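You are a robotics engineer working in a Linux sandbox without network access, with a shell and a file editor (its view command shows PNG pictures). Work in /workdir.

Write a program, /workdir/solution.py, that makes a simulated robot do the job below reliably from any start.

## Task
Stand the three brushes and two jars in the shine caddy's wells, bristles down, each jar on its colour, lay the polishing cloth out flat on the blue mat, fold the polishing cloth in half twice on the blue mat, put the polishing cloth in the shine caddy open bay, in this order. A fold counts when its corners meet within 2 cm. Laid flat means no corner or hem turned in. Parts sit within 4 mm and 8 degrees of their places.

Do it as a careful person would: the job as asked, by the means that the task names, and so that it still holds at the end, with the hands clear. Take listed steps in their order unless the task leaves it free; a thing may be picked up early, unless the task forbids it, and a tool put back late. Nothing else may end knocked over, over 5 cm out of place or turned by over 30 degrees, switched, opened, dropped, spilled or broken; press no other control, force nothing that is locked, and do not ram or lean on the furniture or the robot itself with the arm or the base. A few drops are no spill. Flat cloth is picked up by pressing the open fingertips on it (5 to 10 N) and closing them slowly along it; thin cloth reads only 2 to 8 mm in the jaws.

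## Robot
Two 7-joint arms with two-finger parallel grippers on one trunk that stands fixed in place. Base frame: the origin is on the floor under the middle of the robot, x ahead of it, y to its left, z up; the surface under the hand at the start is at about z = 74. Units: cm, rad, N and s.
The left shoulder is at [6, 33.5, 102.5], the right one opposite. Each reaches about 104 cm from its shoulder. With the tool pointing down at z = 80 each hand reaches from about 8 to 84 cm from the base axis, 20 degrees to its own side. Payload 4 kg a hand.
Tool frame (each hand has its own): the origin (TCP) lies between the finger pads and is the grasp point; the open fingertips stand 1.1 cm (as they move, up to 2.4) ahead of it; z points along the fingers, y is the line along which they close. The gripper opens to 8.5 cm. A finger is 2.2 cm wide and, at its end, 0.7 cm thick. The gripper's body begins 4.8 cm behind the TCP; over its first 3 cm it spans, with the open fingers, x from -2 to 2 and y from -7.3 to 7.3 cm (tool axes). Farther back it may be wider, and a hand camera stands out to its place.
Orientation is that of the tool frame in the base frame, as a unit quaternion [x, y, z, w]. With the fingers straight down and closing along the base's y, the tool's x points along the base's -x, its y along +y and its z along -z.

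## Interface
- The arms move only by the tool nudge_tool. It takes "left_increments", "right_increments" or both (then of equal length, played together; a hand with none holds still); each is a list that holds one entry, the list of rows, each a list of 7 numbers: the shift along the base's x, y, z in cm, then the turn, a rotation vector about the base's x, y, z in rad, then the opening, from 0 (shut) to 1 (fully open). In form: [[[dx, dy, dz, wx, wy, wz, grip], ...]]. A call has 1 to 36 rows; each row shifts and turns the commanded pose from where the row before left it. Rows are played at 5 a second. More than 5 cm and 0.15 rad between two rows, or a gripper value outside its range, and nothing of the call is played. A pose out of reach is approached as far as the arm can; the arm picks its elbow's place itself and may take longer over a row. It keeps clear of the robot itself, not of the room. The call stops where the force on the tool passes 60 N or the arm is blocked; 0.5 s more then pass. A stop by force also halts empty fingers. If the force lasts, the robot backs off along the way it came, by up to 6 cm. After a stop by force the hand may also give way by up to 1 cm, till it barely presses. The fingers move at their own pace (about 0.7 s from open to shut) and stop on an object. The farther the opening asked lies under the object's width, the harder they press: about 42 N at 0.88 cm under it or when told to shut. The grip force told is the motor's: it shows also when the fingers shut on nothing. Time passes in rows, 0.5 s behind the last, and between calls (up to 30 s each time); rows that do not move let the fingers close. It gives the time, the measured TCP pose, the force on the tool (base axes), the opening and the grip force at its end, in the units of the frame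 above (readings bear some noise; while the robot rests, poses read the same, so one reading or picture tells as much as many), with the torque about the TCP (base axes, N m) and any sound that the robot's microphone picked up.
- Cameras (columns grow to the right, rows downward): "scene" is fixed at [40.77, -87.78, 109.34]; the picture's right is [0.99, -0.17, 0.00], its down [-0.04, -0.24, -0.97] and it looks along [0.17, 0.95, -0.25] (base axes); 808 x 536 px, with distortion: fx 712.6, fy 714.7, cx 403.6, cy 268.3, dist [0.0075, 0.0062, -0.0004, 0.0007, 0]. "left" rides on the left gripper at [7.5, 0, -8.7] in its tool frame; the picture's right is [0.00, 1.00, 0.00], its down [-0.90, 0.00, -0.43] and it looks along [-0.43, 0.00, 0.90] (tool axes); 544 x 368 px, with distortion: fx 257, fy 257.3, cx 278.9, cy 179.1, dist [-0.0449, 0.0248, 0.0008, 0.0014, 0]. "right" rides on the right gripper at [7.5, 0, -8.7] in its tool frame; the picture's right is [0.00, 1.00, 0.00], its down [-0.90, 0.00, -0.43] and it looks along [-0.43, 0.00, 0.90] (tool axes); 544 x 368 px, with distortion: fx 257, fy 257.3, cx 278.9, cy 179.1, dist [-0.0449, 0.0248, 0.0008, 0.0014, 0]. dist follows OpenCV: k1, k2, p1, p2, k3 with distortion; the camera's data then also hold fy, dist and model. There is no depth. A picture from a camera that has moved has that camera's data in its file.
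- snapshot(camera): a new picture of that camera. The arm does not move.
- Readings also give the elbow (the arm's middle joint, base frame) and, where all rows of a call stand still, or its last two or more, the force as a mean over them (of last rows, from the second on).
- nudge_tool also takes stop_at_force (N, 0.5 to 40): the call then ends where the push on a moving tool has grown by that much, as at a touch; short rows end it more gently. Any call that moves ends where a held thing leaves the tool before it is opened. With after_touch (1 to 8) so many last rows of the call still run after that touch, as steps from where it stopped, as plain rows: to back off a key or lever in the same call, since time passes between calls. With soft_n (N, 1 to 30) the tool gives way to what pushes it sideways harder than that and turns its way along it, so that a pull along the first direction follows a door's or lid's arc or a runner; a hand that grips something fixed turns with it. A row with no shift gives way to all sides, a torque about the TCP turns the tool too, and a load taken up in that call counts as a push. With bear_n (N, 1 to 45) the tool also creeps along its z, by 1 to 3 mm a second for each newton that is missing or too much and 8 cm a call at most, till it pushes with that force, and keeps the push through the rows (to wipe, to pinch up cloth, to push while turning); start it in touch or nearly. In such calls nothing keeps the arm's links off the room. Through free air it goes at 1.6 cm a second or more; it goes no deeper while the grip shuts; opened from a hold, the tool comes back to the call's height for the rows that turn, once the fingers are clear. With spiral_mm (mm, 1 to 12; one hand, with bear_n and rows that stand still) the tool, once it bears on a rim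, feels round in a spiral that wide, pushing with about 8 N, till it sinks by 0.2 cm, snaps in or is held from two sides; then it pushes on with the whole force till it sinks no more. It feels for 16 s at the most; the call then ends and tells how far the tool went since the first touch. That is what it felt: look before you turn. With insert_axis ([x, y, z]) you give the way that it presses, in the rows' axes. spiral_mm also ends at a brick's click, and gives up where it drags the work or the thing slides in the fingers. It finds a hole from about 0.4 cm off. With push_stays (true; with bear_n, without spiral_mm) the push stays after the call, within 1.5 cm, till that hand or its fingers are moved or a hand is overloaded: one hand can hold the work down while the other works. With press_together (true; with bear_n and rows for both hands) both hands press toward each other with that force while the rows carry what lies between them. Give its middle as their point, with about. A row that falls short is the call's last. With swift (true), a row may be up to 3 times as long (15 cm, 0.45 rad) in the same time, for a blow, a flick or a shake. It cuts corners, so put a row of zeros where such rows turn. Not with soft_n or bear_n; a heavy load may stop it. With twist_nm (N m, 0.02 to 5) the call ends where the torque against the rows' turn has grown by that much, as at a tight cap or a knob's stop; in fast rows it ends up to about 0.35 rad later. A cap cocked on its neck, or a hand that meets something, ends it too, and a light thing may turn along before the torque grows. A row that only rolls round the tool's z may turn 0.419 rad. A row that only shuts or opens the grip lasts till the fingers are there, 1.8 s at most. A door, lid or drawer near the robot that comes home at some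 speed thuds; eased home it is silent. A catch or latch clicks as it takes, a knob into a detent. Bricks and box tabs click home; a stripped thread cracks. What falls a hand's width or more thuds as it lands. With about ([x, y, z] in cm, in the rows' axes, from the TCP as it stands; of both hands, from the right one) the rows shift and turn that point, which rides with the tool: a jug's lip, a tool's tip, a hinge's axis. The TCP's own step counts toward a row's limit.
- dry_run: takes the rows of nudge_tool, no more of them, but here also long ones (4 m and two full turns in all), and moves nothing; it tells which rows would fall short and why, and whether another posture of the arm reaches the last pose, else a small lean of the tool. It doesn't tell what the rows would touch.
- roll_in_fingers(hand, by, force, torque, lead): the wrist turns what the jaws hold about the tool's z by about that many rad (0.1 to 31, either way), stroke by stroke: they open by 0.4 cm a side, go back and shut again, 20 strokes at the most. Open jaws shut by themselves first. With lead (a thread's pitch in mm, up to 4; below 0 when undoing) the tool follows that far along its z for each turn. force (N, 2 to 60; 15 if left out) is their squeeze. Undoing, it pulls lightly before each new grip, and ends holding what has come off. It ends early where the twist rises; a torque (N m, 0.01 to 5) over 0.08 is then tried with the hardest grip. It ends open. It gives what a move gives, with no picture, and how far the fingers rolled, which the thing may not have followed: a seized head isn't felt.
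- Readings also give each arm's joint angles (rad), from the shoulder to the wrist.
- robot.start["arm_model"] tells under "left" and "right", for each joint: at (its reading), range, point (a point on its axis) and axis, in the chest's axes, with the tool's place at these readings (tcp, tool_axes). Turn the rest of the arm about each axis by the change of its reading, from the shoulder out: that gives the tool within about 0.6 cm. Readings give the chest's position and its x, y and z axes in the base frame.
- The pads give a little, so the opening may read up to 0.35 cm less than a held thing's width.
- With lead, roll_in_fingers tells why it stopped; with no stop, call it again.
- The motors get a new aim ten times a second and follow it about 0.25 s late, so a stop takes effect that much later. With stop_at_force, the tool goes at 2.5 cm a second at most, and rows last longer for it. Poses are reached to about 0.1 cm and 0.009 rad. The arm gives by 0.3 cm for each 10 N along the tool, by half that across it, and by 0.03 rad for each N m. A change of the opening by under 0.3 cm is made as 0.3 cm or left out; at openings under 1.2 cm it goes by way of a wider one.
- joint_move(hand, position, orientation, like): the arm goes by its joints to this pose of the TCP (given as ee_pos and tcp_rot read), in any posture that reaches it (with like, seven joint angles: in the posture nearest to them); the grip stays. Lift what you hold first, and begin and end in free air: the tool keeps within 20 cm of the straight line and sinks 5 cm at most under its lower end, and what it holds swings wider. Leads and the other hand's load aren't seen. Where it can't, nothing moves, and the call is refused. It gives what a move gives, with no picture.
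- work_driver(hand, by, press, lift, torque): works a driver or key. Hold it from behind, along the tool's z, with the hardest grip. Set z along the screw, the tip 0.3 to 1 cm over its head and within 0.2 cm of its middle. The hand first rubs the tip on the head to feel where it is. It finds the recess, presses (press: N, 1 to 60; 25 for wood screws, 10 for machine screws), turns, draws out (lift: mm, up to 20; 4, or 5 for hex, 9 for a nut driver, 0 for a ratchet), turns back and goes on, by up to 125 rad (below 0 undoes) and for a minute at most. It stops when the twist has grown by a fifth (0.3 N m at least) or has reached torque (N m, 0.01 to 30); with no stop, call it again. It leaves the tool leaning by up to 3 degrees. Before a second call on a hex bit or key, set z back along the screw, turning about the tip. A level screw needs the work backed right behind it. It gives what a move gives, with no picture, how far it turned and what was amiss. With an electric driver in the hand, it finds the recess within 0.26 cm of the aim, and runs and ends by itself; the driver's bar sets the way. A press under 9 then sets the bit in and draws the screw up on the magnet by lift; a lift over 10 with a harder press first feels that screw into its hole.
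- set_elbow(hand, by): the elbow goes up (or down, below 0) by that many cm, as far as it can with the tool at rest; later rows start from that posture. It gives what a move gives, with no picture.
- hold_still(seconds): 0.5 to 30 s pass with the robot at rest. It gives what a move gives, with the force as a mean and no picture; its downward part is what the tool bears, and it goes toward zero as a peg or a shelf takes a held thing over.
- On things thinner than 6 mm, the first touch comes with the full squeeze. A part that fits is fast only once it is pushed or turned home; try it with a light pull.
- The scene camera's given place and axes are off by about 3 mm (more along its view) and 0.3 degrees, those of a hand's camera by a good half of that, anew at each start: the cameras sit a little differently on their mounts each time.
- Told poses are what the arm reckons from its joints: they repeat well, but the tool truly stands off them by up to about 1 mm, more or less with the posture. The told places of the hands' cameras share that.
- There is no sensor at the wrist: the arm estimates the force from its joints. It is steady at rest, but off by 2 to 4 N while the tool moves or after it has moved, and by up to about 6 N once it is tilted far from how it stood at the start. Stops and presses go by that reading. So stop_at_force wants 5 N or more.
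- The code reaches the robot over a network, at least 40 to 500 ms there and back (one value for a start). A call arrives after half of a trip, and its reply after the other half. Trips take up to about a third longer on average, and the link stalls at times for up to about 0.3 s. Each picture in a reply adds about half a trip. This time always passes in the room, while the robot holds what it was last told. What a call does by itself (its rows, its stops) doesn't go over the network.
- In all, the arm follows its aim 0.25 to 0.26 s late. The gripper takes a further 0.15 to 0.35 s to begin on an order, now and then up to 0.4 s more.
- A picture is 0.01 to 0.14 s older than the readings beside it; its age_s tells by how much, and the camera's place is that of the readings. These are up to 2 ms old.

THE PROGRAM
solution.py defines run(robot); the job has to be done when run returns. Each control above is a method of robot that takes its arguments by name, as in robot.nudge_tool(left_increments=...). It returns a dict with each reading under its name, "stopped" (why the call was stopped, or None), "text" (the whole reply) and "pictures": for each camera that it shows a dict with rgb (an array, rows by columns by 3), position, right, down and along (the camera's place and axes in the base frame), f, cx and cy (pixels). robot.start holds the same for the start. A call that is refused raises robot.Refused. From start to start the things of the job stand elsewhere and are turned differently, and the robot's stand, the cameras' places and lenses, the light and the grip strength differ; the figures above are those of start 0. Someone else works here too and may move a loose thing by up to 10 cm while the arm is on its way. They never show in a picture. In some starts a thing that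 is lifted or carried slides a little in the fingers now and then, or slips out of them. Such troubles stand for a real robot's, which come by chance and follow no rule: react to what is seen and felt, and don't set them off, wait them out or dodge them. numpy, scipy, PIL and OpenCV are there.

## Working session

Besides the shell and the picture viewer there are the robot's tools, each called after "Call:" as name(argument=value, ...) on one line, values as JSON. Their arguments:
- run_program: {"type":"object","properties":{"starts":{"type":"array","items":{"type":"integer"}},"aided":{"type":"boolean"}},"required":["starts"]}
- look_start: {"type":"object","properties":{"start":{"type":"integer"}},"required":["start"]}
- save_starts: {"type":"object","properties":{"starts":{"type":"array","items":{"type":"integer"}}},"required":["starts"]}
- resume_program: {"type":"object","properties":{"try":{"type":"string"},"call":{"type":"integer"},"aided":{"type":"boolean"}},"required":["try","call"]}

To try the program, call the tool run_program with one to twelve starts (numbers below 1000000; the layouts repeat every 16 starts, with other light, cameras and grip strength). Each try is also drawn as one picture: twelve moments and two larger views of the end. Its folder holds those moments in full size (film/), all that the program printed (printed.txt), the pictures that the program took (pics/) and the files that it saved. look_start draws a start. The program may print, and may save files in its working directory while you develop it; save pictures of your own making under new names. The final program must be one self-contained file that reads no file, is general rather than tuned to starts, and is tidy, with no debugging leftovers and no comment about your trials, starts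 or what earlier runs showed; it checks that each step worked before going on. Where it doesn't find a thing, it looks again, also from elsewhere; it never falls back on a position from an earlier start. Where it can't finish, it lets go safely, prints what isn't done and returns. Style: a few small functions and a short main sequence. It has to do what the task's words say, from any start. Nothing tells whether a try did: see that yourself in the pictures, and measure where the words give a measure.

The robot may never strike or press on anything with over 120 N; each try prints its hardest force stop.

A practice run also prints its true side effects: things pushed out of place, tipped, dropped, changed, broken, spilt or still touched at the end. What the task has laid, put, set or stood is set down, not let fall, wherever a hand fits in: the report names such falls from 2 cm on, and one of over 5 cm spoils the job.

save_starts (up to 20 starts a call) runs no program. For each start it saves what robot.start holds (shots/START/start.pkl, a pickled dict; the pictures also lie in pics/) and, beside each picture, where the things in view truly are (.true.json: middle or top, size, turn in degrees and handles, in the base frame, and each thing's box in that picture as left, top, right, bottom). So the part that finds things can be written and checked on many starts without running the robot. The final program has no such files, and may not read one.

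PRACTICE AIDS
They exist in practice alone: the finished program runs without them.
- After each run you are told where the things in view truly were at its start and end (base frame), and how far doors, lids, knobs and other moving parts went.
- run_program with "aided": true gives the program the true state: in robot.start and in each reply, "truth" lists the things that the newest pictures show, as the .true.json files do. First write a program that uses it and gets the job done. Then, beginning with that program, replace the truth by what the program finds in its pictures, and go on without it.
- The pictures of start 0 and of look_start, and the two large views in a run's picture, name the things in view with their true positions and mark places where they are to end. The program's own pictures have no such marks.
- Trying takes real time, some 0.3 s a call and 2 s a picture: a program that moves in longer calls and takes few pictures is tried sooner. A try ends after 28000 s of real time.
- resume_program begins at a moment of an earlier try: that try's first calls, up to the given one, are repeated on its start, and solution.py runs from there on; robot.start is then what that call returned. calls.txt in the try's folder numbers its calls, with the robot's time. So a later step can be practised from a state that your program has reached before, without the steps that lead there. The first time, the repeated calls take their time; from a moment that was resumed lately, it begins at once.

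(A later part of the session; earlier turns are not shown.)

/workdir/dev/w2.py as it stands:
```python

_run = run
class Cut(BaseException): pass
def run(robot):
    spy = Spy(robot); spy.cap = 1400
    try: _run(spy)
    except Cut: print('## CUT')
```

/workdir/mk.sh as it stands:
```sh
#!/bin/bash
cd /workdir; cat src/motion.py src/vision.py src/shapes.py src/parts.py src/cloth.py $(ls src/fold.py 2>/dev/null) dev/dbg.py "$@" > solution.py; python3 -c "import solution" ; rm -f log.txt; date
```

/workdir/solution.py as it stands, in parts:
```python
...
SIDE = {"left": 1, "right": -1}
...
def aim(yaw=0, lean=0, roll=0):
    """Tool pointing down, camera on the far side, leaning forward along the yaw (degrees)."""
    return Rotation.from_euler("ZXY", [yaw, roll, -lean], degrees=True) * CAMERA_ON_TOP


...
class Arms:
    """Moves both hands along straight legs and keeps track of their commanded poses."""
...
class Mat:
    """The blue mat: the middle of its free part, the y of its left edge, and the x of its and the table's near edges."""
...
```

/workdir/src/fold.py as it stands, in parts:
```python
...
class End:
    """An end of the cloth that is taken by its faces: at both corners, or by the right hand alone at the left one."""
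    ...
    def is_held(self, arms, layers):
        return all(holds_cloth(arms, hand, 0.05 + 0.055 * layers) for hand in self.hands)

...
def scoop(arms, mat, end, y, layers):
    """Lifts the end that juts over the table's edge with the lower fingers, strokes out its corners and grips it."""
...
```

View /workdir/v/a.png

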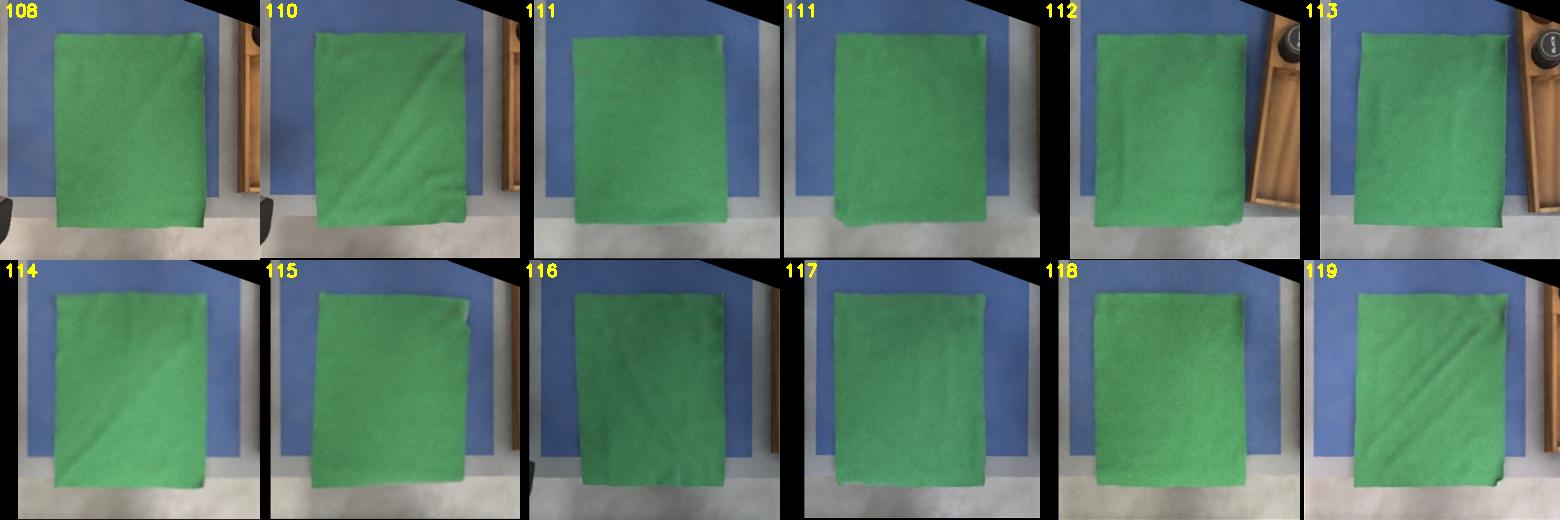

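```bash
cd /workdir; sed -i 's/0.05 + 0.055 \* layers/0.085 + 0.05 * layers/' src/fold.py; sed -i 's/spy.cap = 1400/spy.cap = 1450/' dev/w2.py; ./mk.sh dev/w2.py; python3 - <<'E'
import sys; sys.path.insert(0,'/workdir')
import solution as S, numpy as np
class R:
    class Refused(Exception): pass
    def __init__(s):
        s.start={}
        for h in S.HANDS:
            s.start[h+'_ee_pos']=[50,8+30*S.SIDE[h],102]; s.start[h+'_tcp_rot']=S.aim(-30*S.SIDE[h],30).as_quat(); s.start[h+'_joint angles']=[0]*7; s.start[h+'_finger_gap']=0.5
        s.start['stopped']=None; s.start['text']=''
    def nudge_tool(s,**k):
        for h in S.HANDS:
            if h+'_increments' in k:
                rows=np.array(k[h+'_increments'][0]); assert np.linalg.norm(rows[:,:3],axis=1).max()<=5 and np.linalg.norm(rows[:,3:6],axis=1).max()<=.15
                s.start[h+'_ee_pos']=list(np.array(s.start[h+'_ee_pos'])+rows[:,:3].sum(0))
                sys.stdout.write(f"{h} n={len(rows)} {np.round(s.start[h+'_ee_pos'],2)} gap {rows[-1,6]*8.5:.2f}  ")
        sys.stdout.write('\n'); return s.start
mat=S.Mat([70.8,8],26,52.3,48.75)
for layers,end in ((1,S.End(25.7,S.HANDS)),(2,S.End(25.7,('right',))),(4,S.End(12.9,S.HANDS))):
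    a=S.Arms(R()); S.scoop(a,mat,end,8,layers); sys.stdout.write('\n')
E
rm -f log.txt
```

```text
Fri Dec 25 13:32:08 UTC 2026
left n=1 [ 50.  38. 102.] gap 8.50  right n=1 [ 50. -22. 102.] gap 8.50  
left n=18 [43.82 17.63 77.87] gap 5.00  right n=18 [43.76 -0.86 77.88] gap 5.00  
left n=8 [47.15 17.63 74.04] gap 5.00  right n=8 [47.09 -0.86 74.05] gap 5.00  
left n=10 [46.53 17.63 76.81] gap 2.60  right n=10 [46.47 -0.86 76.82] gap 2.60  
left n=3 [46.53 17.63 76.51] gap 0.70  right n=3 [46.47 -0.86 76.52] gap 0.70  
left n=7 [46.53 20.23 76.51] gap 0.70  right n=7 [46.47 -3.46 76.52] gap 0.70  
left n=3 [46.53 20.23 76.51] gap 0.00  right n=3 [46.47 -3.46 76.52] gap 0.00  

left n=1 [ 50.  38. 102.] gap 8.50  right n=1 [ 50. -22. 102.] gap 8.50  
right n=22 [43.8  15.83 78.19] gap 5.60  
right n=8 [47.14 15.83 74.37] gap 5.60  
right n=10 [46.53 15.83 76.86] gap 2.60  
right n=3 [46.53 15.83 76.56] gap 0.90  
right n=7 [46.53 18.43 76.56] gap 0.90  
right n=3 [46.53 18.43 76.56] gap 0.00  

left n=1 [ 50.  38. 102.] gap 8.50  right n=1 [ 50. -22. 102.] gap 8.50  
left n=18 [44.42 13.83 78.72] gap 6.80  right n=18 [44.22  2.41 78.75] gap 6.80  
left n=8 [47.75 13.83 74.88] gap 6.80  right n=8 [47.56  2.41 74.93] gap 6.80  
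left n=11 [47.13 13.83 76.81] gap 2.60  right n=11 [46.94  2.41 76.86] gap 2.60  
left n=3 [47.13 13.83 76.51] gap 1.30  right n=3 [46.94  2.41 76.56] gap 1.30  
left n=2 [47.13 13.83 76.51] gap 1.30  right n=2 [46.94  2.41 76.56] gap 1.30  
left n=3 [47.13 13.83 76.51] gap 0.00  right n=3 [46.94  2.41 76.56] gap 0.00  
```

Call:
run_program(starts=[120,121,122,123,124,125,126,127,128,129,130,132])

```text
start 120: the program ran to its end; ended at 653 s after 284 calls; force stops 0; side effects: none; picture: runs/109_start120/film.png
truly, at the start (base frame, cm): black cream jar middle [65.2, -23.6, 76.9], turned 0.0 degrees; brown cream jar middle [57.4, -23.6, 76.9], turned 0.0 degrees; dauber brush middle [71.8, -23.3, 78.7], turned -90.0 degrees; dauber brush middle [71.8, -31.3, 78.7], turned -90.0 degrees; shine brush middle [61.2, -31.3, 76.8], turned 0.0 degrees; polishing cloth middle [79.1, 1.3, 75.9], its own corners [[70.7, 7.0, 74.2], [70.1, -1.2, 74.4], [86.1, 0.8, 74.2], [85.0, 12.5, 74.4]], 33% lying open; blue mat top [70.8, 3.0, 74.1], turned -90.0 degrees; shine caddy open bay top [64.3, -27.3, 74.8], turned 0.0 degrees; thumb nut middle [55.8, -41.2, 74.7], turned -90.0 degrees; spacer middle [55.8, -46.8, 75.7], turned -90.0 degrees; thumb nut middle [62.0, -41.2, 74.7], turned -90.0 degrees; spacer middle [62.0, -46.8, 75.7], turned -90.0 degrees; navy cream jar middle [57.3, 26.3, 76.1], turned -90.0 degrees; thumb nut middle [68.2, -41.2, 74.7], turned -90.0 degrees; spacer middle [68.2, -46.8, 75.7], turned -90.0 degrees; sole brush middle [56.3, -56.5, 76.0], turned -88.0 degrees
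truly, at the end (base frame, cm): black cream jar middle [78.4, -21.6, 76.9], turned 0.0 degrees; brown cream jar middle [85.7, -21.7, 76.9], turned 0.0 degrees; dauber brush middle [78.4, -27.4, 78.7], turned -89.0 degrees; dauber brush middle [85.6, -27.5, 78.7], turned -85.0 degrees; shine brush middle [82.0, -33.2, 76.8], turned 0.0 degrees; polishing cloth middle [64.2, -27.1, 75.4], its own corners [[57.2, -34.0, 75.7], [57.3, -33.7, 76.5], [56.3, -33.4, 74.9], [57.4, -33.6, 75.2]], 26% lying open; blue mat top [70.8, 3.0, 74.1], turned -90.0 degrees; shine caddy open bay top [64.4, -27.3, 74.8], turned 0.0 degrees; shine caddy middle [71.0, -27.3, 75.4], turned 0.0 degrees; thumb nut middle [68.2, -41.2, 74.7], turned -90.0 degrees; navy cream jar middle [57.3, 26.3, 76.1], turned -90.0 degrees; thumb nut middle [62.0, -41.2, 74.7], turned -90.0 degrees; thumb nut middle [74.4, -41.2, 74.7], turned -90.0 degrees; spacer middle [68.2, -46.8, 75.7], turned -90.0 degrees; brown carton right bottom flap middle [58.3, 40.5, 74.5], turned to -0.0 degrees (shut 90.0, open 0.0); thumb nut middle [55.8, -41.2, 74.7], turned -90.0 degrees
truly, parts that move: brown carton right wall turns from 90 (shut) to 0 (open) degrees: 2 at the start, 2 to 2 on the way, 2 at the end; brown carton back bottom flap turns from 90 (shut) to 0 (open) degrees: 0 at the start, 0 to 0 on the way, 0 at the end; brown carton back wall turns from 90 (shut) to 0 (open) degrees: 178 at the start, 178 to 178 on the way, 178 at the end; brown carton right top flap turns from 90 (shut) to 0 (open) degrees: -0 at the start, -0 to -0 on the way, -0 at the end; brown carton right bottom flap turns from 90 (shut) to 0 (open) degrees: -0 at the start, -0 to -0 on the way, -0 at the end; brown carton back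 top flap turns from 90 (shut) to 0 (open) degrees: 0 at the start, 0 to 0 on the way, 0 at the end

start 121: the program ran to its end; ended at 952 s after 381 calls; force stops 0; side effects: none; picture: runs/109_start121/film.png
truly, at the start (base frame, cm): black cream jar middle [66.8, -18.6, 77.0], turned -15.0 degrees; brown cream jar middle [59.3, -16.6, 77.0], turned -15.0 degrees; dauber brush middle [73.3, -20.0, 78.8], turned -105.0 degrees; dauber brush middle [71.3, -27.7, 78.7], turned -105.0 degrees; shine brush middle [61.0, -25.0, 76.9], turned -15.0 degrees; polishing cloth middle [73.9, 4.0, 76.1], its own corners [[68.5, 11.6, 74.2], [65.8, 1.8, 74.2], [81.5, 3.1, 74.2], [76.9, 14.6, 74.2]], 28% lying open; blue mat top [70.8, 3.0, 74.1], turned -90.0 degrees; shine caddy open bay top [65.1, -22.0, 74.9], turned -15.0 degrees; navy cream jar middle [57.3, 26.3, 76.1], turned -90.0 degrees; suede brush middle [68.3, 26.3, 76.0], turned -2.0 degrees; brown carton right bottom flap middle [58.3, 40.5, 74.5], turned to -0.0 degrees (shut 90.0, open 0.0); thumb nut middle [55.8, -41.2, 74.7], turned -90.0 degrees; brown carton back bottom flap middle [57.9, 44.0, 75.2], turned to 0.0 degrees (shut 90.0, open 0.0); spacer middle [55.8, -46.8, 75.7], turned -90.0 degrees; brown carton right wall middle [67.3, 40.5, 74.5], turned to 2.0 degrees (shut 90.0, open 0.0); thumb nut middle [62.0, -41.2, 74.7], turned -90.0 degrees
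truly, at the end (base frame, cm): black cream jar middle [80.1, -20.0, 77.0], turned -15.0 degrees; brown cream jar middle [87.1, -21.8, 77.0], turned -14.0 degrees; dauber brush middle [78.7, -25.7, 78.8], turned -104.0 degrees; dauber brush middle [85.6, -27.5, 78.7], turned -103.0 degrees; shine brush middle [80.5, -32.0, 76.8], turned -15.0 degrees; polishing cloth middle [64.1, -22.1, 75.4], its own corners [[54.6, -25.9, 76.0], [54.9, -26.4, 75.4], [55.9, -26.5, 75.2], [55.3, -26.2, 75.2]], 27% lying open; blue mat top [70.8, 3.0, 74.1], turned -90.0 degrees; shine caddy open bay top [65.0, -22.0, 74.9], turned -15.0 degrees; shine caddy middle [71.5, -23.7, 75.5], turned -15.0 degrees; navy cream jar middle [57.3, 26.3, 76.1], turned -90.0 degrees; thumb nut middle [68.2, -41.2, 74.7], turned -90.0 degrees; brown carton right bottom flap middle [58.3, 40.5, 74.5], turned to -0.0 degrees (shut 90.0, open 0.0); brown carton back bottom flap middle [57.9, 44.0, 75.2], turned to 0.0 degrees (shut 90.0, open 0.0); thumb nut middle [74.4, -41.2, 74.7], turned -90.0 degrees; thumb nut middle [62.0, -41.2, 74.7], turned -90.0 degrees; thumb nut middle [55.8, -41.2, 74.7], turned -90.0 degrees
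truly, parts that move: brown carton right bottom flap turns from 90 (shut) to 0 (open) degrees: -0 at the start, -0 to -0 on the way, -0 at the end; brown carton back bottom flap turns from 90 (shut) to 0 (open) degrees: 0 at the start, 0 to 0 on the way, 0 at the end; brown carton right wall turns from 90 (shut) to 0 (open) degrees: 2 at the start, 2 to 2 on the way, 2 at the end; brown carton back wall turns from 90 (shut) to 0 (open) degrees: 178 at the start, 178 to 178 on the way, 178 at the end; brown carton right top flap turns from 90 (shut) to 0 (open) degrees: -0 at the start, -0 to -0 on the way, -0 at the end; brown carton back top flap turns from 90 (shut) to 0 (open) degrees: 0 at the start, 0 to 0 on the way, 0 at the end; brown carton front bottom flap turns from 90 (shut) to 0 (open) degrees: 0 at the start, 0 to 0 on the way, 0 at the end

start 122: the program ran to its end; ended at 798 s after 344 calls; force stops 0; side effects: none; picture: runs/109_start122/film.png
truly, at the start (base frame, cm): black cream jar middle [65.2, -23.6, 76.9], turned 0.0 degrees; brown cream jar middle [57.4, -23.6, 76.9], turned 0.0 degrees; dauber brush middle [71.8, -23.3, 78.7], turned -90.0 degrees; dauber brush middle [71.8, -31.3, 78.7], turned -90.0 degrees; shine brush middle [61.2, -31.3, 76.8], turned 0.0 degrees; polishing cloth middle [73.0, -5.8, 76.2], its own corners [[64.5, -0.6, 74.4], [64.6, -7.0, 74.2], [78.0, -5.3, 74.2], [79.8, 2.5, 74.8]], 25% lying open; blue mat top [70.8, 3.0, 74.1], turned -90.0 degrees; shine caddy open bay top [64.3, -27.3, 74.8], turned 0.0 degrees; spacer middle [55.8, -46.8, 75.7], turned -90.0 degrees; thumb nut middle [55.8, -41.2, 74.7], turned -90.0 degrees; spacer middle [62.0, -46.8, 75.7], turned -90.0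 degrees; thumb nut middle [62.0, -41.2, 74.7], turned -90.0 degrees; sole brush middle [56.3, -56.5, 76.0], turned -88.0 degrees; sole brush middle [62.5, -56.5, 76.0], turned -91.0 degrees; spacer middle [68.2, -46.8, 75.7], turned -90.0 degrees; thumb nut middle [68.2, -41.2, 74.7], turned -90.0 degrees
truly, at the end (base frame, cm): black cream jar middle [78.4, -21.7, 76.9], turned 0.0 degrees; brown cream jar middle [85.7, -21.7, 76.9], turned 0.0 degrees; dauber brush middle [78.5, -27.5, 78.7], turned -88.0 degrees; dauber brush middle [85.5, -27.6, 78.7], turned -88.0 degrees; shine brush middle [82.0, -33.2, 76.8], turned 0.0 degrees; polishing cloth middle [63.9, -26.8, 75.3], its own corners [[55.9, -33.2, 75.0], [57.0, -33.9, 75.5], [56.9, -33.9, 75.6], [57.9, -33.3, 76.5]], 26% lying open; blue mat top [70.8, 3.0, 74.1], turned -90.0 degrees; shine caddy open bay top [64.3, -27.3, 74.8], turned 0.0 degrees; shine caddy middle [71.0, -27.3, 75.4], turned 0.0 degrees; thumb nut middle [68.2, -41.2, 74.7], turned -90.0 degrees; navy cream jar middle [57.3, 26.3, 76.1], turned -90.0 degrees; thumb nut middle [62.0, -41.2, 74.7], turned -90.0 degrees; thumb nut middle [74.4, -41.2, 74.7], turned -90.0 degrees; brown carton right bottom flap middle [58.3, 40.5, 74.5], turned to -0.0 degrees (shut 90.0, open 0.0); thumb nut middle [55.8, -41.2, 74.7], turned -90.0 degrees; spacer middle [68.2, -46.8, 75.7], turned -90.0 degrees
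truly, parts that move: brown carton right wall turns from 90 (shut) to 0 (open) degrees: 2 at the start, 2 to 2 on the way, 2 at the end; brown carton back bottom flap turns from 90 (shut) to 0 (open) degrees: 0 at the start, 0 to 0 on the way, 0 at the end; brown carton back wall turns from 90 (shut) to 0 (open) degrees: 178 at the start, 178 to 178 on the way, 178 at the end; brown carton right top flap turns from 90 (shut) to 0 (open) degrees: -0 at the start, -0 to -0 on the way, -0 at the end; brown carton right bottom flap turns from 90 (shut) to 0 (open) degrees: -0 at the start, -0 to -0 on the way, -0 at the end; brown carton back top flap turns from 90 (shut) to 0 (open) degrees: 0 at the start, 0 to 0 on the way, 0 at the end

start 123: the program ran to its end; ended at 892 s after 403 calls; force stops 0; side effects: none; picture: runs/109_start123/film.png
truly, at the start (base frame, cm): black cream jar middle [65.2, -23.6, 76.9], turned 0.0 degrees; brown cream jar middle [57.4, -23.6, 76.9], turned 0.0 degrees; dauber brush middle [71.8, -23.3, 78.7], turned -90.0 degrees; dauber brush middle [71.8, -31.3, 78.7], turned -90.0 degrees; shine brush middle [61.2, -31.3, 76.8], turned 0.0 degrees; polishing cloth middle [78.1, -6.7, 76.0], its own corners [[73.6, 1.3, 74.2], [69.3, -7.7, 74.5], [84.9, -9.8, 74.2], [84.1, 0.9, 74.3]], 24% lying open; blue mat top [70.8, 3.0, 74.1], turned -90.0 degrees; shine caddy open bay top [64.3, -27.3, 74.8], turned 0.0 degrees; spacer middle [55.8, -46.8, 75.7], turned -90.0 degrees; thumb nut middle [55.8, -41.2, 74.7], turned -90.0 degrees; spacer middle [62.0, -46.8, 75.7], turned -90.0 degrees; thumb nut middle [62.0, -41.2, 74.7], turned -90.0 degrees; sole brush middle [56.3, -56.5, 76.0], turned -88.0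 degrees; spacer middle [68.2, -46.8, 75.7], turned -90.0 degrees; sole brush middle [62.5, -56.5, 76.0], turned -91.0 degrees; thumb nut middle [68.2, -41.2, 74.7], turned -90.0 degrees
truly, at the end (base frame, cm): black cream jar middle [78.5, -21.6, 76.9], turned -1.0 degrees; brown cream jar middle [85.7, -21.8, 76.9], turned 1.0 degrees; dauber brush middle [78.4, -27.4, 78.7], turned -89.0 degrees; dauber brush middle [85.7, -27.5, 78.7], turned -89.0 degrees; shine brush middle [82.0, -33.3, 76.8], turned 0.0 degrees; polishing cloth middle [64.2, -27.1, 75.3], its own corners [[56.0, -32.4, 75.8], [56.2, -32.4, 74.9], [58.0, -33.7, 76.4], [57.4, -34.4, 74.9]], 28% lying open; blue mat top [70.8, 3.0, 74.1], turned -90.0 degrees; shine caddy open bay top [64.3, -27.3, 74.8], turned 0.0 degrees; shine caddy middle [71.0, -27.3, 75.4], turned 0.0 degrees; thumb nut middle [68.2, -41.2, 74.7], turned -90.0 degrees; thumb nut middle [62.0, -41.2, 74.7], turned -90.0 degrees; thumb nut middle [74.4, -41.2, 74.7], turned -90.0 degrees; navy cream jar middle [57.3, 26.3, 76.1], turned -90.0 degrees; brown carton right bottom flap middle [58.3, 40.5, 74.5], turned to -0.0 degrees (shut 90.0, open 0.0); spacer middle [68.2, -46.8, 75.7], turned -90.0 degrees; thumb nut middle [55.8, -41.2, 74.7], turned -90.0 degrees
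truly, parts that move: brown carton right bottom flap turns from 90 (shut) to 0 (open) degrees: -0 at the start, -0 to -0 on the way, -0 at the end; brown carton right wall turns from 90 (shut) to 0 (open) degrees: 2 at the start, 2 to 2 on the way, 2 at the end; brown carton back bottom flap turns from 90 (shut) to 0 (open) degrees: 0 at the start, 0 to 0 on the way, 0 at the end; brown carton back wall turns from 90 (shut) to 0 (open) degrees: 178 at the start, 178 to 178 on the way, 178 at the end; brown carton right top flap turns from 90 (shut) to 0 (open) degrees: -0 at the start, -0 to -0 on the way, -0 at the end; brown carton back top flap turns from 90 (shut) to 0 (open) degrees: 0 at the start, 0 to 0 on the way, 0 at the end

start 124: the program ran to its end; ended at 1457 s after 496 calls; force stops 0; side effects: none; picture: runs/109_start124/film.png
truly, at the start (base frame, cm): black cream jar middle [65.2, -18.6, 76.9], turned 0.0 degrees; brown cream jar middle [57.4, -18.6, 76.9], turned 0.0 degrees; dauber brush middle [71.8, -18.3, 78.7], turned -90.0 degrees; dauber brush middle [71.8, -26.3, 78.7], turned -90.0 degrees; shine brush middle [61.2, -26.3, 76.8], turned 0.0 degrees; polishing cloth middle [71.8, 0.0, 76.1], its own corners [[63.2, 4.9, 74.2], [62.9, -0.8, 74.2], [78.3, -0.5, 74.4], [77.1, 9.5, 74.7]], 27% lying open; blue mat top [70.8, 8.0, 74.1], turned -90.0 degrees; shine caddy open bay top [64.3, -22.3, 74.8], turned 0.0 degrees; navy cream jar middle [57.3, 31.3, 76.1], turned -90.0 degrees; thumb nut middle [55.8, -36.2, 74.7], turned -90.0 degrees; suede brush middle [68.3, 31.3, 76.0], turned -2.0 degrees; spacer middle [55.8, -41.8, 75.7], turned -90.0 degrees; thumb nut middle [62.0, -36.2, 74.7], turned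 -90.0 degrees; spacer middle [62.0, -41.8, 75.7], turned -90.0 degrees; thumb nut middle [68.2, -36.2, 74.7], turned -90.0 degrees; brown carton right bottom flap middle [58.3, 45.5, 74.5], turned to -0.0 degrees (shut 90.0, open 0.0)
truly, at the end (base frame, cm): black cream jar middle [78.5, -16.5, 76.9], turned 1.0 degrees; brown cream jar middle [85.7, -16.4, 76.9], turned 1.0 degrees; dauber brush middle [78.4, -22.3, 78.7], turned -87.0 degrees; dauber brush middle [85.7, -22.1, 78.7], turned -87.0 degrees; shine brush middle [82.1, -28.0, 76.8], turned 0.0 degrees; polishing cloth middle [54.6, 1.4, 74.6], its own corners [[47.2, -5.1, 74.1], [47.6, -3.7, 74.3], [47.3, -4.8, 73.2], [47.0, -4.2, 73.7]], 26% lying open; blue mat top [70.8, 8.0, 74.1], turned -90.0 degrees; shine caddy open bay top [64.4, -22.2, 74.8], turned 1.0 degrees; navy cream jar middle [57.3, 31.3, 76.1], turned -90.0 degrees; suede brush middle [68.3, 31.3, 76.0], turned -2.0 degrees; thumb nut middle [55.8, -36.2, 74.7], turned -90.0 degrees; shine caddy middle [71.1, -22.1, 75.4], turned 1.0 degrees; thumb nut middle [62.0, -36.2, 74.7], turned -90.0 degrees; spacer middle [55.8, -41.8, 75.7], turned -90.0 degrees; thumb nut middle [68.2, -36.2, 74.7], turned -90.0 degrees; brown carton right bottom flap middle [58.3, 45.5, 74.5], turned to -0.0 degrees (shut 90.0, open 0.0)
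truly, parts that move: brown carton right bottom flap turns from 90 (shut) to 0 (open) degrees: -0 at the start, -0 to -0 on the way, -0 at the end; brown carton right wall turns from 90 (shut) to 0 (open) degrees: 2 at the start, 2 to 2 on the way, 2 at the end; brown carton back bottom flap turns from 90 (shut) to 0 (open) degrees: 0 at the start, 0 to 0 on the way, 0 at the end; brown carton back wall turns from 90 (shut) to 0 (open) degrees: 178 at the start, 178 to 178 on the way, 178 at the end; brown carton right top flap turns from 90 (shut) to 0 (open) degrees: -0 at the start, -0 to -0 on the way, -0 at the end; brown carton back top flap turns from 90 (shut) to 0 (open) degrees: 0 at the start, 0 to 0 on the way, 0 at the end; brown carton left bottom flap turns from 90 (shut) to 0 (open) degrees: 0 at the start, 0 to 0 on the way, 0 at the end

start 125: the program ran to its end; ended at 736 s after 332 calls; force stops 0; side effects: none; picture: runs/109_start125/film.png
truly, at the start (base frame, cm): black cream jar middle [65.2, -18.6, 76.9], turned 0.0 degrees; brown cream jar middle [57.4, -18.6, 76.9], turned 0.0 degrees; dauber brush middle [71.8, -18.3, 78.7], turned -90.0 degrees; dauber brush middle [71.8, -26.3, 78.7], turned -90.0 degrees; shine brush middle [61.2, -26.3, 76.8], turned 0.0 degrees; polishing cloth middle [80.2, -0.4, 76.3], its own corners [[72.9, 5.5, 74.2], [72.4, -3.8, 74.2], [89.0, -1.2, 74.4], [84.7, 10.0, 74.2]], 29% lying open; blue mat top [70.8, 8.0, 74.1], turned -90.0 degrees; shine caddy open bay top [64.3, -22.3, 74.8], turned 0.0 degrees; thumb nut middle [55.8, -36.2, 74.7], turned -90.0 degrees; spacer middle [55.8, -41.8, 75.7], turned -90.0 degrees; thumb nut middle [62.0, -36.2, 74.7], turned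 -90.0 degrees; spacer middle [62.0, -41.8, 75.7], turned -90.0 degrees; thumb nut middle [68.2, -36.2, 74.7], turned -90.0 degrees; sole brush middle [56.3, -51.5, 76.0], turned -88.0 degrees; navy cream jar middle [57.3, 31.3, 76.1], turned -90.0 degrees; spacer middle [68.2, -41.8, 75.7], turned -90.0 degrees
truly, at the end (base frame, cm): black cream jar middle [78.5, -16.7, 76.9], turned 0.0 degrees; brown cream jar middle [85.7, -16.7, 76.9], turned 0.0 degrees; dauber brush middle [78.4, -22.4, 78.7], turned -88.0 degrees; dauber brush middle [85.5, -22.4, 78.7], turned -87.0 degrees; shine brush middle [81.7, -28.4, 76.8], turned 1.0 degrees; polishing cloth middle [64.0, -21.7, 75.4], its own corners [[57.1, -28.6, 75.1], [57.3, -28.4, 75.4], [57.2, -28.9, 75.8], [57.0, -28.0, 75.8]], 26% lying open; blue mat top [70.8, 8.0, 74.1], turned -90.0 degrees; shine caddy open bay top [64.3, -22.3, 74.8], turned 0.0 degrees; shine caddy middle [71.0, -22.3, 75.4], turned 0.0 degrees; thumb nut middle [68.2, -36.2, 74.7], turned -90.0 degrees; navy cream jar middle [57.3, 31.3, 76.1], turned -90.0 degrees; thumb nut middle [62.0, -36.2, 74.7], turned -90.0 degrees; thumb nut middle [74.4, -36.2, 74.7], turned -90.0 degrees; brown carton right bottom flap middle [58.3, 45.5, 74.5], turned to -0.0 degrees (shut 90.0, open 0.0); spacer middle [68.2, -41.8, 75.7], turned -90.0 degrees; thumb nut middle [55.8, -36.2, 74.7], turned -90.0 degrees
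truly, parts that move: brown carton right bottom flap turns from 90 (shut) to 0 (open) degrees: -0 at the start, -0 to -0 on the way, -0 at the end; brown carton right wall turns from 90 (shut) to 0 (open) degrees: 2 at the start, 2 to 2 on the way, 2 at the end; brown carton back bottom flap turns from 90 (shut) to 0 (open) degrees: 0 at the start, 0 to 0 on the way, 0 at the end; brown carton back wall turns from 90 (shut) to 0 (open) degrees: 178 at the start, 178 to 178 on the way, 178 at the end; brown carton right top flap turns from 90 (shut) to 0 (open) degrees: -0 at the start, -0 to -0 on the way, -0 at the end; brown carton back top flap turns from 90 (shut) to 0 (open) degrees: 0 at the start, 0 to 0 on the way, 0 at the end

start 126: the program ran to its end; ended at 633 s after 273 calls; force stops 0; side effects: none; picture: runs/109_start126/film.png
truly, at the start (base frame, cm): black cream jar middle [65.2, -23.6, 76.9], turned 0.0 degrees; brown cream jar middle [57.4, -23.6, 76.9], turned 0.0 degrees; dauber brush middle [71.8, -23.3, 78.7], turned -90.0 degrees; dauber brush middle [71.8, -31.3, 78.7], turned -90.0 degrees; shine brush middle [61.2, -31.3, 76.8], turned 0.0 degrees; polishing cloth middle [82.4, -5.2, 76.0], its own corners [[74.1, 2.2, 74.2], [73.9, -7.5, 74.2], [92.7, -7.5, 74.2], [85.6, 5.3, 75.2]], 31% lying open; blue mat top [70.8, 3.0, 74.1], turned -90.0 degrees; shine caddy open bay top [64.3, -27.3, 74.8], turned 0.0 degrees; spacer middle [55.8, -46.8, 75.7], turned -90.0 degrees; thumb nut middle [55.8, -41.2, 74.7], turned -90.0 degrees; spacer middle [62.0, -46.8, 75.7], turned -90.0 degrees; thumb nut middle [62.0, -41.2, 74.7], turned -90.0 degrees; sole brush middle [56.3, -56.5, 76.0], turned -88.0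 degrees; spacer middle [68.2, -46.8, 75.7], turned -90.0 degrees; sole brush middle [62.5, -56.5, 76.0], turned -91.0 degrees; thumb nut middle [68.2, -41.2, 74.7], turned -90.0 degrees
truly, at the end (base frame, cm): black cream jar middle [78.4, -21.7, 76.9], turned 0.0 degrees; brown cream jar middle [85.7, -21.7, 76.9], turned 0.0 degrees; dauber brush middle [78.5, -27.4, 78.7], turned -90.0 degrees; dauber brush middle [85.7, -27.5, 78.7], turned -90.0 degrees; shine brush middle [82.0, -33.3, 76.8], turned 0.0 degrees; polishing cloth middle [64.3, -26.4, 75.3], its own corners [[57.8, -34.0, 75.3], [58.0, -33.3, 75.6], [56.9, -33.2, 74.9], [57.5, -33.5, 75.0]], 27% lying open; blue mat top [70.8, 3.0, 74.1], turned -90.0 degrees; shine caddy open bay top [64.3, -27.3, 74.8], turned 0.0 degrees; shine caddy middle [71.0, -27.3, 75.4], turned 0.0 degrees; thumb nut middle [68.2, -41.2, 74.7], turned -90.0 degrees; navy cream jar middle [57.3, 26.3, 76.1], turned -90.0 degrees; thumb nut middle [62.0, -41.2, 74.7], turned -90.0 degrees; thumb nut middle [74.4, -41.2, 74.7], turned -90.0 degrees; thumb nut middle [55.8, -41.2, 74.7], turned -90.0 degrees; brown carton right bottom flap middle [58.3, 40.5, 74.5], turned to -0.0 degrees (shut 90.0, open 0.0); spacer middle [68.2, -46.8, 75.7], turned -90.0 degrees
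truly, parts that move: brown carton right wall turns from 90 (shut) to 0 (open) degrees: 2 at the start, 2 to 2 on the way, 2 at the end; brown carton back bottom flap turns from 90 (shut) to 0 (open) degrees: 0 at the start, 0 to 0 on the way, 0 at the end; brown carton back wall turns from 90 (shut) to 0 (open) degrees: 178 at the start, 178 to 178 on the way, 178 at the end; brown carton right top flap turns from 90 (shut) to 0 (open) degrees: -0 at the start, -0 to -0 on the way, -0 at the end; brown carton right bottom flap turns from 90 (shut) to 0 (open) degrees: -0 at the start, -0 to -0 on the way, -0 at the end; brown carton back top flap turns from 90 (shut) to 0 (open) degrees: 0 at the start, 0 to 0 on the way, 0 at the end

start 127: the program ran to its end; ended at 1343 s after 531 calls; force stops 0; side effects: none; picture: runs/109_start127/film.png
truly, at the start (base frame, cm): black cream jar middle [61.5, -15.1, 76.9], turned 1.0 degrees; brown cream jar middle [53.7, -15.2, 76.9], turned 1.0 degrees; dauber brush middle [68.1, -14.7, 78.7], turned -89.0 degrees; dauber brush middle [68.2, -22.7, 78.7], turned -89.0 degrees; shine brush middle [57.6, -22.9, 76.8], turned 1.0 degrees; polishing cloth middle [78.5, 10.7, 76.2], its own corners [[72.7, 20.0, 74.2], [69.5, 11.9, 74.2], [85.2, 9.8, 74.2], [86.9, 18.0, 74.9]], 27% lying open; blue mat top [70.8, 13.0, 74.1], turned -90.0 degrees; shine caddy open bay top [60.7, -18.8, 74.8], turned 1.0 degrees; thumb nut middle [55.8, -31.2, 74.7], turned -90.0 degrees; spacer middle [55.8, -36.8, 75.7], turned -90.0 degrees; thumb nut middle [62.0, -31.2, 74.7], turned -90.0 degrees; spacer middle [62.0, -36.8, 75.7], turned -90.0 degrees; thumb nut middle [68.2, -31.2, 74.7], turned -90.0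 degrees; shine caddy middle [67.4, -18.7, 75.4], turned 1.0 degrees; spacer middle [68.2, -36.8, 75.7], turned -90.0 degrees; sole brush middle [56.3, -46.5, 76.0], turned -88.0 degrees
truly, at the end (base frame, cm): black cream jar middle [74.7, -12.9, 76.9], turned 1.0 degrees; brown cream jar middle [81.9, -12.7, 76.9], turned 2.0 degrees; dauber brush middle [75.0, -18.7, 78.7], turned -87.0 degrees; dauber brush middle [82.0, -18.5, 78.7], turned -81.0 degrees; shine brush middle [78.2, -24.4, 76.8], turned 2.0 degrees; polishing cloth middle [60.1, -18.6, 75.3], its own corners [[52.9, -25.5, 75.1], [53.1, -25.4, 75.6], [53.0, -25.5, 75.8], [53.4, -25.2, 75.9]], 26% lying open; blue mat top [70.8, 13.0, 74.1], turned -90.0 degrees; shine caddy open bay top [60.8, -18.7, 74.8], turned 1.0 degrees; shine caddy middle [67.5, -18.6, 75.4], turned 1.0 degrees; thumb nut middle [62.0, -31.2, 74.7], turned -90.0 degrees; thumb nut middle [68.2, -31.2, 74.7], turned -90.0 degrees; thumb nut middle [55.8, -31.2, 74.7], turned -90.0 degrees; navy cream jar middle [57.3, 36.3, 76.1], turned -90.0 degrees; thumb nut middle [74.4, -31.2, 74.7], turned -90.0 degrees; spacer middle [62.0, -36.8, 75.7], turned -90.0 degrees; spacer middle [68.2, -36.8, 75.7], turned -90.0 degrees
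truly, parts that move: brown carton right bottom flap turns from 90 (shut) to 0 (open) degrees: -0 at the start, -0 to -0 on the way, -0 at the end; brown carton right wall turns from 90 (shut) to 0 (open) degrees: 2 at the start, 2 to 2 on the way, 2 at the end; brown carton back bottom flap turns from 90 (shut) to 0 (open) degrees: 0 at the start, 0 to 0 on the way, 0 at the end; brown carton back wall turns from 90 (shut) to 0 (open) degrees: 178 at the start, 178 to 178 on the way, 178 at the end; brown carton right top flap turns from 90 (shut) to 0 (open) degrees: -0 at the start, -0 to -0 on the way, -0 at the end; brown carton back top flap turns from 90 (shut) to 0 (open) degrees: 0 at the start, 0 to 0 on the way, 0 at the end

start 128: the program ran to its end; ended at 621 s after 288 calls; force stops 0; side effects: none; picture: runs/109_start128/film.png
truly, at the start (base frame, cm): black cream jar middle [62.6, -14.2, 77.1], turned -8.0 degrees; brown cream jar middle [54.9, -13.1, 77.1], turned -8.0 degrees; dauber brush middle [69.2, -14.7, 78.8], turned -98.0 degrees; dauber brush middle [68.2, -22.6, 78.7], turned -98.0 degrees; shine brush middle [57.7, -21.2, 76.9], turned -8.0 degrees; polishing cloth middle [77.4, 1.1, 76.0], its own corners [[69.3, 7.5, 74.2], [68.4, -2.7, 74.2], [84.4, -0.3, 74.3], [81.9, 13.1, 74.5]], 34% lying open; blue mat top [70.8, 3.0, 74.1], turned -90.0 degrees; shine caddy open bay top [61.3, -17.7, 74.9], turned -8.0 degrees; navy cream jar middle [57.3, 26.3, 76.1], turned -90.0 degrees; suede brush middle [68.3, 26.3, 76.0], turned -2.0 degrees; thumb nut middle [55.8, -41.2, 74.7], turned -90.0 degrees; shine caddy middle [67.9, -18.5, 75.5], turned -8.0 degrees; brown carton right bottom flap middle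 [58.3, 40.5, 74.5], turned to -0.0 degrees (shut 90.0, open 0.0); thumb nut middle [62.0, -41.2, 74.7], turned -90.0 degrees; spacer middle [55.8, -46.8, 75.7], turned -90.0 degrees; brown carton back bottom flap middle [57.9, 44.0, 75.2], turned to 0.0 degrees (shut 90.0, open 0.0)
truly, at the end (base frame, cm): black cream jar middle [75.9, -13.9, 77.1], turned -7.0 degrees; brown cream jar middle [83.0, -14.9, 77.1], turned -12.0 degrees; dauber brush middle [75.1, -19.7, 78.8], turned -95.0 degrees; dauber brush middle [82.4, -20.6, 78.8], turned -95.0 degrees; shine brush middle [77.9, -25.8, 76.8], turned -7.0 degrees; polishing cloth middle [60.7, -17.4, 75.4], its own corners [[52.3, -23.2, 75.0], [52.7, -23.1, 75.7], [52.7, -23.0, 75.0], [53.0, -23.3, 75.3]], 26% lying open; blue mat top [70.8, 3.0, 74.1], turned -90.0 degrees; shine caddy open bay top [61.3, -17.8, 74.9], turned -7.0 degrees; shine caddy middle [67.9, -18.6, 75.5], turned -7.0 degrees; navy cream jar middle [57.3, 26.3, 76.1], turned -90.0 degrees; brown carton back bottom flap middle [57.9, 44.0, 75.2], turned to 0.0 degrees (shut 90.0, open 0.0); brown carton right bottom flap middle [58.3, 40.5, 74.5], turned to -0.0 degrees (shut 90.0, open 0.0); thumb nut middle [62.0, -41.2, 74.7], turned -90.0 degrees; brown carton right wall middle [67.3, 40.5, 74.5], turned to 2.0 degrees (shut 90.0, open 0.0); thumb nut middle [68.2, -41.2, 74.7], turned -90.0 degrees; brown carton back wall middle [67.3, 44.0, 75.2], turned to 178.0 degrees (shut 90.0, open 0.0)
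truly, parts that move: brown carton right bottom flap turns from 90 (shut) to 0 (open) degrees: -0 at the start, -0 to -0 on the way, -0 at the end; brown carton back bottom flap turns from 90 (shut) to 0 (open) degrees: 0 at the start, 0 to 0 on the way, 0 at the end; brown carton right wall turns from 90 (shut) to 0 (open) degrees: 2 at the start, 2 to 2 on the way, 2 at the end; brown carton back wall turns from 90 (shut) to 0 (open) degrees: 178 at the start, 178 to 178 on the way, 178 at the end; brown carton right top flap turns from 90 (shut) to 0 (open) degrees: -0 at the start, -0 to -0 on the way, -0 at the end; brown carton back top flap turns from 90 (shut) to 0 (open) degrees: 0 at the start, 0 to 0 on the way, 0 at the end; brown carton front bottom flap turns from 90 (shut) to 0 (open) degrees: 0 at the start, 0 to 0 on the way, 0 at the end

start 129: the program ran to its end; ended at 678 s after 288 calls; force stops 0; side effects: none; picture: runs/109_start129/film.png
truly, at the start (base frame, cm): black cream jar middle [61.8, -17.3, 77.0], turned 4.0 degrees; brown cream jar middle [54.1, -17.8, 77.0], turned 4.0 degrees; dauber brush middle [68.4, -16.5, 78.8], turned -86.0 degrees; dauber brush middle [69.0, -24.5, 78.7], turned -86.0 degrees; shine brush middle [58.4, -25.2, 76.9], turned 4.0 degrees; polishing cloth middle [77.4, 1.1, 76.0], its own corners [[69.3, 7.5, 74.2], [68.4, -2.7, 74.2], [84.4, -0.3, 74.3], [81.9, 13.1, 74.5]], 34% lying open; blue mat top [70.8, 3.0, 74.1], turned -90.0 degrees; shine caddy open bay top [61.3, -21.0, 74.9], turned 4.0 degrees; navy cream jar middle [57.3, 26.3, 76.1], turned -90.0 degrees; suede brush middle [68.3, 26.3, 76.0], turned -2.0 degrees; thumb nut middle [55.8, -41.2, 74.7],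 turned -90.0 degrees; spacer middle [55.8, -46.8, 75.7], turned -90.0 degrees; thumb nut middle [62.0, -41.2, 74.7], turned -90.0 degrees; spacer middle [62.0, -46.8, 75.7], turned -90.0 degrees; brown carton right bottom flap middle [58.3, 40.5, 74.5], turned to -0.0 degrees (shut 90.0, open 0.0); shine caddy middle [67.9, -20.5, 75.5], turned 4.0 degrees
truly, at the end (base frame, cm): black cream jar middle [74.9, -14.5, 77.1], turned 4.0 degrees; brown cream jar middle [82.1, -14.3, 77.1], turned 7.0 degrees; dauber brush middle [75.2, -20.3, 78.8], turned -67.0 degrees; dauber brush middle [82.4, -19.8, 78.8], turned -83.0 degrees; shine brush middle [79.2, -25.8, 76.8], turned 4.0 degrees; polishing cloth middle [61.1, -21.5, 75.3], its own corners [[54.4, -28.6, 75.0], [53.6, -28.2, 75.0], [54.2, -28.4, 75.8], [54.4, -28.6, 75.4]], 26% lying open; blue mat top [70.8, 3.0, 74.1], turned -90.0 degrees; shine caddy open bay top [61.3, -21.1, 74.9], turned 4.0 degrees; shine caddy middle [67.9, -20.7, 75.5], turned 4.0 degrees; navy cream jar middle [57.3, 26.3, 76.1], turned -90.0 degrees; brown carton right bottom flap middle [58.3, 40.5, 74.5], turned to -0.0 degrees (shut 90.0, open 0.0); brown carton back bottom flap middle [57.9, 44.0, 75.2], turned to 0.0 degrees (shut 90.0, open 0.0); thumb nut middle [62.0, -41.2, 74.7], turned -90.0 degrees; thumb nut middle [68.2, -41.2, 74.7], turned -90.0 degrees; thumb nut middle [55.8, -41.2, 74.7], turned -90.0 degrees; thumb nut middle [74.4, -41.2, 74.7], turned -90.0 degrees
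truly, parts that move: brown carton right bottom flap turns from 90 (shut) to 0 (open) degrees: -0 at the start, -0 to -0 on the way, -0 at the end; brown carton right wall turns from 90 (shut) to 0 (open) degrees: 2 at the start, 2 to 2 on the way, 2 at the end; brown carton back bottom flap turns from 90 (shut) to 0 (open) degrees: 0 at the start, 0 to 0 on the way, 0 at the end; brown carton back wall turns from 90 (shut) to 0 (open) degrees: 178 at the start, 178 to 178 on the way, 178 at the end; brown carton right top flap turns from 90 (shut) to 0 (open) degrees: -0 at the start, -0 to -0 on the way, -0 at the end; brown carton back top flap turns from 90 (shut) to 0 (open) degrees: 0 at the start, 0 to 0 on the way, 0 at the end

start 130: the program ran to its end; ended at 983 s after 403 calls; force stops 0; side effects: none; picture: runs/109_start130/film.png
truly, at the start (base frame, cm): black cream jar middle [65.2, -23.6, 76.9], turned 0.0 degrees; brown cream jar middle [57.4, -23.6, 76.9], turned 0.0 degrees; dauber brush middle [71.8, -23.3, 78.7], turned -90.0 degrees; dauber brush middle [71.8, -31.3, 78.7], turned -90.0 degrees; shine brush middle [61.2, -31.3, 76.8], turned 0.0 degrees; polishing cloth middle [73.6, -4.6, 76.1], its own corners [[69.5, 3.0, 74.6], [65.0, -3.8, 74.2], [78.8, -6.6, 74.2], [82.2, 3.2, 74.3]], 26% lying open; blue mat top [70.8, 3.0, 74.1], turned -90.0 degrees; shine caddy open bay top [64.3, -27.3, 74.8], turned 0.0 degrees; thumb nut middle [55.8, -41.2, 74.7], turned -90.0 degrees; thumb nut middle [62.0, -41.2, 74.7], turned -90.0 degrees; spacer middle [55.8, -46.8, 75.7], turned -90.0 degrees; spacer middle [62.0, -46.8, 75.7], turned -90.0 degrees; thumb nut middle [68.2, -41.2, 74.7], turned -90.0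 degrees; spacer middle [68.2, -46.8, 75.7], turned -90.0 degrees; shine caddy middle [71.0, -27.3, 75.4], turned 0.0 degrees; thumb nut middle [74.4, -41.2, 74.7], turned -90.0 degrees
truly, at the end (base frame, cm): black cream jar middle [78.5, -21.5, 76.9], turned 0.0 degrees; brown cream jar middle [85.7, -21.5, 76.9], turned 0.0 degrees; dauber brush middle [78.6, -27.3, 78.7], turned -90.0 degrees; dauber brush middle [85.8, -27.4, 78.7], turned -87.0 degrees; shine brush middle [82.2, -33.1, 76.8], turned 0.0 degrees; polishing cloth middle [63.9, -26.5, 75.3], its own corners [[57.5, -33.2, 76.2], [57.2, -33.7, 75.6], [57.1, -33.6, 75.5], [56.3, -33.4, 75.1]], 26% lying open; blue mat top [70.8, 3.0, 74.1], turned -90.0 degrees; shine caddy open bay top [64.5, -27.2, 74.8], turned 0.0 degrees; shine caddy middle [71.1, -27.2, 75.4], turned 0.0 degrees; thumb nut middle [68.2, -41.2, 74.7], turned -90.0 degrees; thumb nut middle [62.0, -41.2, 74.7], turned -90.0 degrees; navy cream jar middle [57.3, 26.3, 76.1], turned -90.0 degrees; thumb nut middle [74.4, -41.2, 74.7], turned -90.0 degrees; thumb nut middle [55.8, -41.2, 74.7], turned -90.0 degrees; brown carton right bottom flap middle [58.3, 40.5, 74.5], turned to -0.0 degrees (shut 90.0, open 0.0); spacer middle [68.2, -46.8, 75.7], turned -90.0 degrees
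truly, parts that move: brown carton right bottom flap turns from 90 (shut) to 0 (open) degrees: -0 at the start, -0 to -0 on the way, -0 at the end; brown carton right wall turns from 90 (shut) to 0 (open) degrees: 2 at the start, 2 to 2 on the way, 2 at the end; brown carton back bottom flap turns from 90 (shut) to 0 (open) degrees: 0 at the start, 0 to 0 on the way, 0 at the end; brown carton back wall turns from 90 (shut) to 0 (open) degrees: 178 at the start, 178 to 178 on the way, 178 at the end; brown carton right top flap turns from 90 (shut) to 0 (open) degrees: -0 at the start, -0 to -0 on the way, -0 at the end; brown carton back top flap turns from 90 (shut) to 0 (open) degrees: 0 at the start, 0 to 0 on the way, 0 at the end

start 132: the program ran to its end; ended at 1451 s after 545 calls; force stops 0; side effects: polishing cloth is still touched; picture: runs/109_start132/film.png
truly, at the start (base frame, cm): black cream jar middle [65.2, -13.6, 76.9], turned 0.0 degrees; brown cream jar middle [57.4, -13.6, 76.9], turned 0.0 degrees; dauber brush middle [71.8, -13.3, 78.7], turned -90.0 degrees; dauber brush middle [71.8, -21.3, 78.7], turned -90.0 degrees; shine brush middle [61.2, -21.3, 76.8], turned 0.0 degrees; polishing cloth middle [77.2, 4.6, 76.1], its own corners [[70.2, 12.6, 77.3], [68.8, 5.5, 74.2], [83.0, 1.4, 74.2], [86.7, 10.8, 76.1]], 25% lying open; blue mat top [70.8, 13.0, 74.1], turned -90.0 degrees; shine caddy open bay top [64.3, -17.3, 74.8], turned 0.0 degrees; navy cream jar middle [57.3, 36.3, 76.1], turned -90.0 degrees; suede brush middle [68.3, 36.3, 76.0], turned -2.0 degrees; thumb nut middle [55.8, -31.2, 74.7], turned -90.0 degrees; spacer middle [55.8, -36.8, 75.7], turned -90.0 degrees; thumb nut middle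 [62.0, -31.2, 74.7], turned -90.0 degrees; spacer middle [62.0, -36.8, 75.7], turned -90.0 degrees; brown carton right bottom flap middle [58.3, 50.5, 74.5], turned to -0.0 degrees (shut 90.0, open 0.0); thumb nut middle [68.2, -31.2, 74.7], turned -90.0 degrees
truly, at the end (base frame, cm): black cream jar middle [78.4, -11.7, 76.9], turned 0.0 degrees; brown cream jar middle [85.6, -11.7, 76.9], turned 0.0 degrees; dauber brush middle [78.3, -17.5, 78.7], turned -84.0 degrees; dauber brush middle [85.5, -17.5, 78.7], turned -79.0 degrees; shine brush middle [81.8, -23.3, 76.8], turned 0.0 degrees; polishing cloth middle [79.7, 14.6, 78.6], its own corners [[75.5, 2.1, 75.2], [63.8, 24.8, 74.5], [80.6, 17.4, 76.4], [89.4, 5.6, 87.7]], 43% lying open; blue mat top [70.8, 13.0, 74.1], turned -90.0 degrees; shine caddy open bay top [64.3, -17.3, 74.8], turned 0.0 degrees; suede brush middle [68.3, 36.3, 76.0], turned -2.0 degrees; shiny stud middle [95.4, 14.8, 90.8], turned -90.0 degrees; shiny stud middle [100.9, 8.8, 90.8], turned -90.0 degrees; navy cream jar middle [57.3, 36.3, 76.1], turned -90.0 degrees; football boot middle [98.3, 16.0, 82.0], turned -90.0 degrees; shiny stud middle [95.3, -7.0, 76.7], turned -90.0 degrees; lace box middle [81.0, 36.3, 75.3], turned 2.0 degrees; shiny stud middle [99.8, -7.0, 76.7], turned -90.0 degrees
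truly, parts that move: brown carton right bottom flap turns from 90 (shut) to 0 (open) degrees: -0 at the start, -0 to -0 on the way, -0 at the end; brown carton right wall turns from 90 (shut) to 0 (open) degrees: 2 at the start, 2 to 2 on the way, 2 at the end; brown carton back bottom flap turns from 90 (shut) to 0 (open) degrees: 0 at the start, 0 to 0 on the way, 0 at the end; brown carton back wall turns from 90 (shut) to 0 (open) degrees: 178 at the start, 178 to 178 on the way, 178 at the end; brown carton right top flap turns from 90 (shut) to 0 (open) degrees: -0 at the start, -0 to -0 on the way, -0 at the end; brown carton back top flap turns from 90 (shut) to 0 (open) degrees: 0 at the start, 0 to 0 on the way, 0 at the end; brown carton front bottom flap turns from 90 (shut) to 0 (open) degrees: 0 at the start, 0 to 0 on the way, 0 at the end
```

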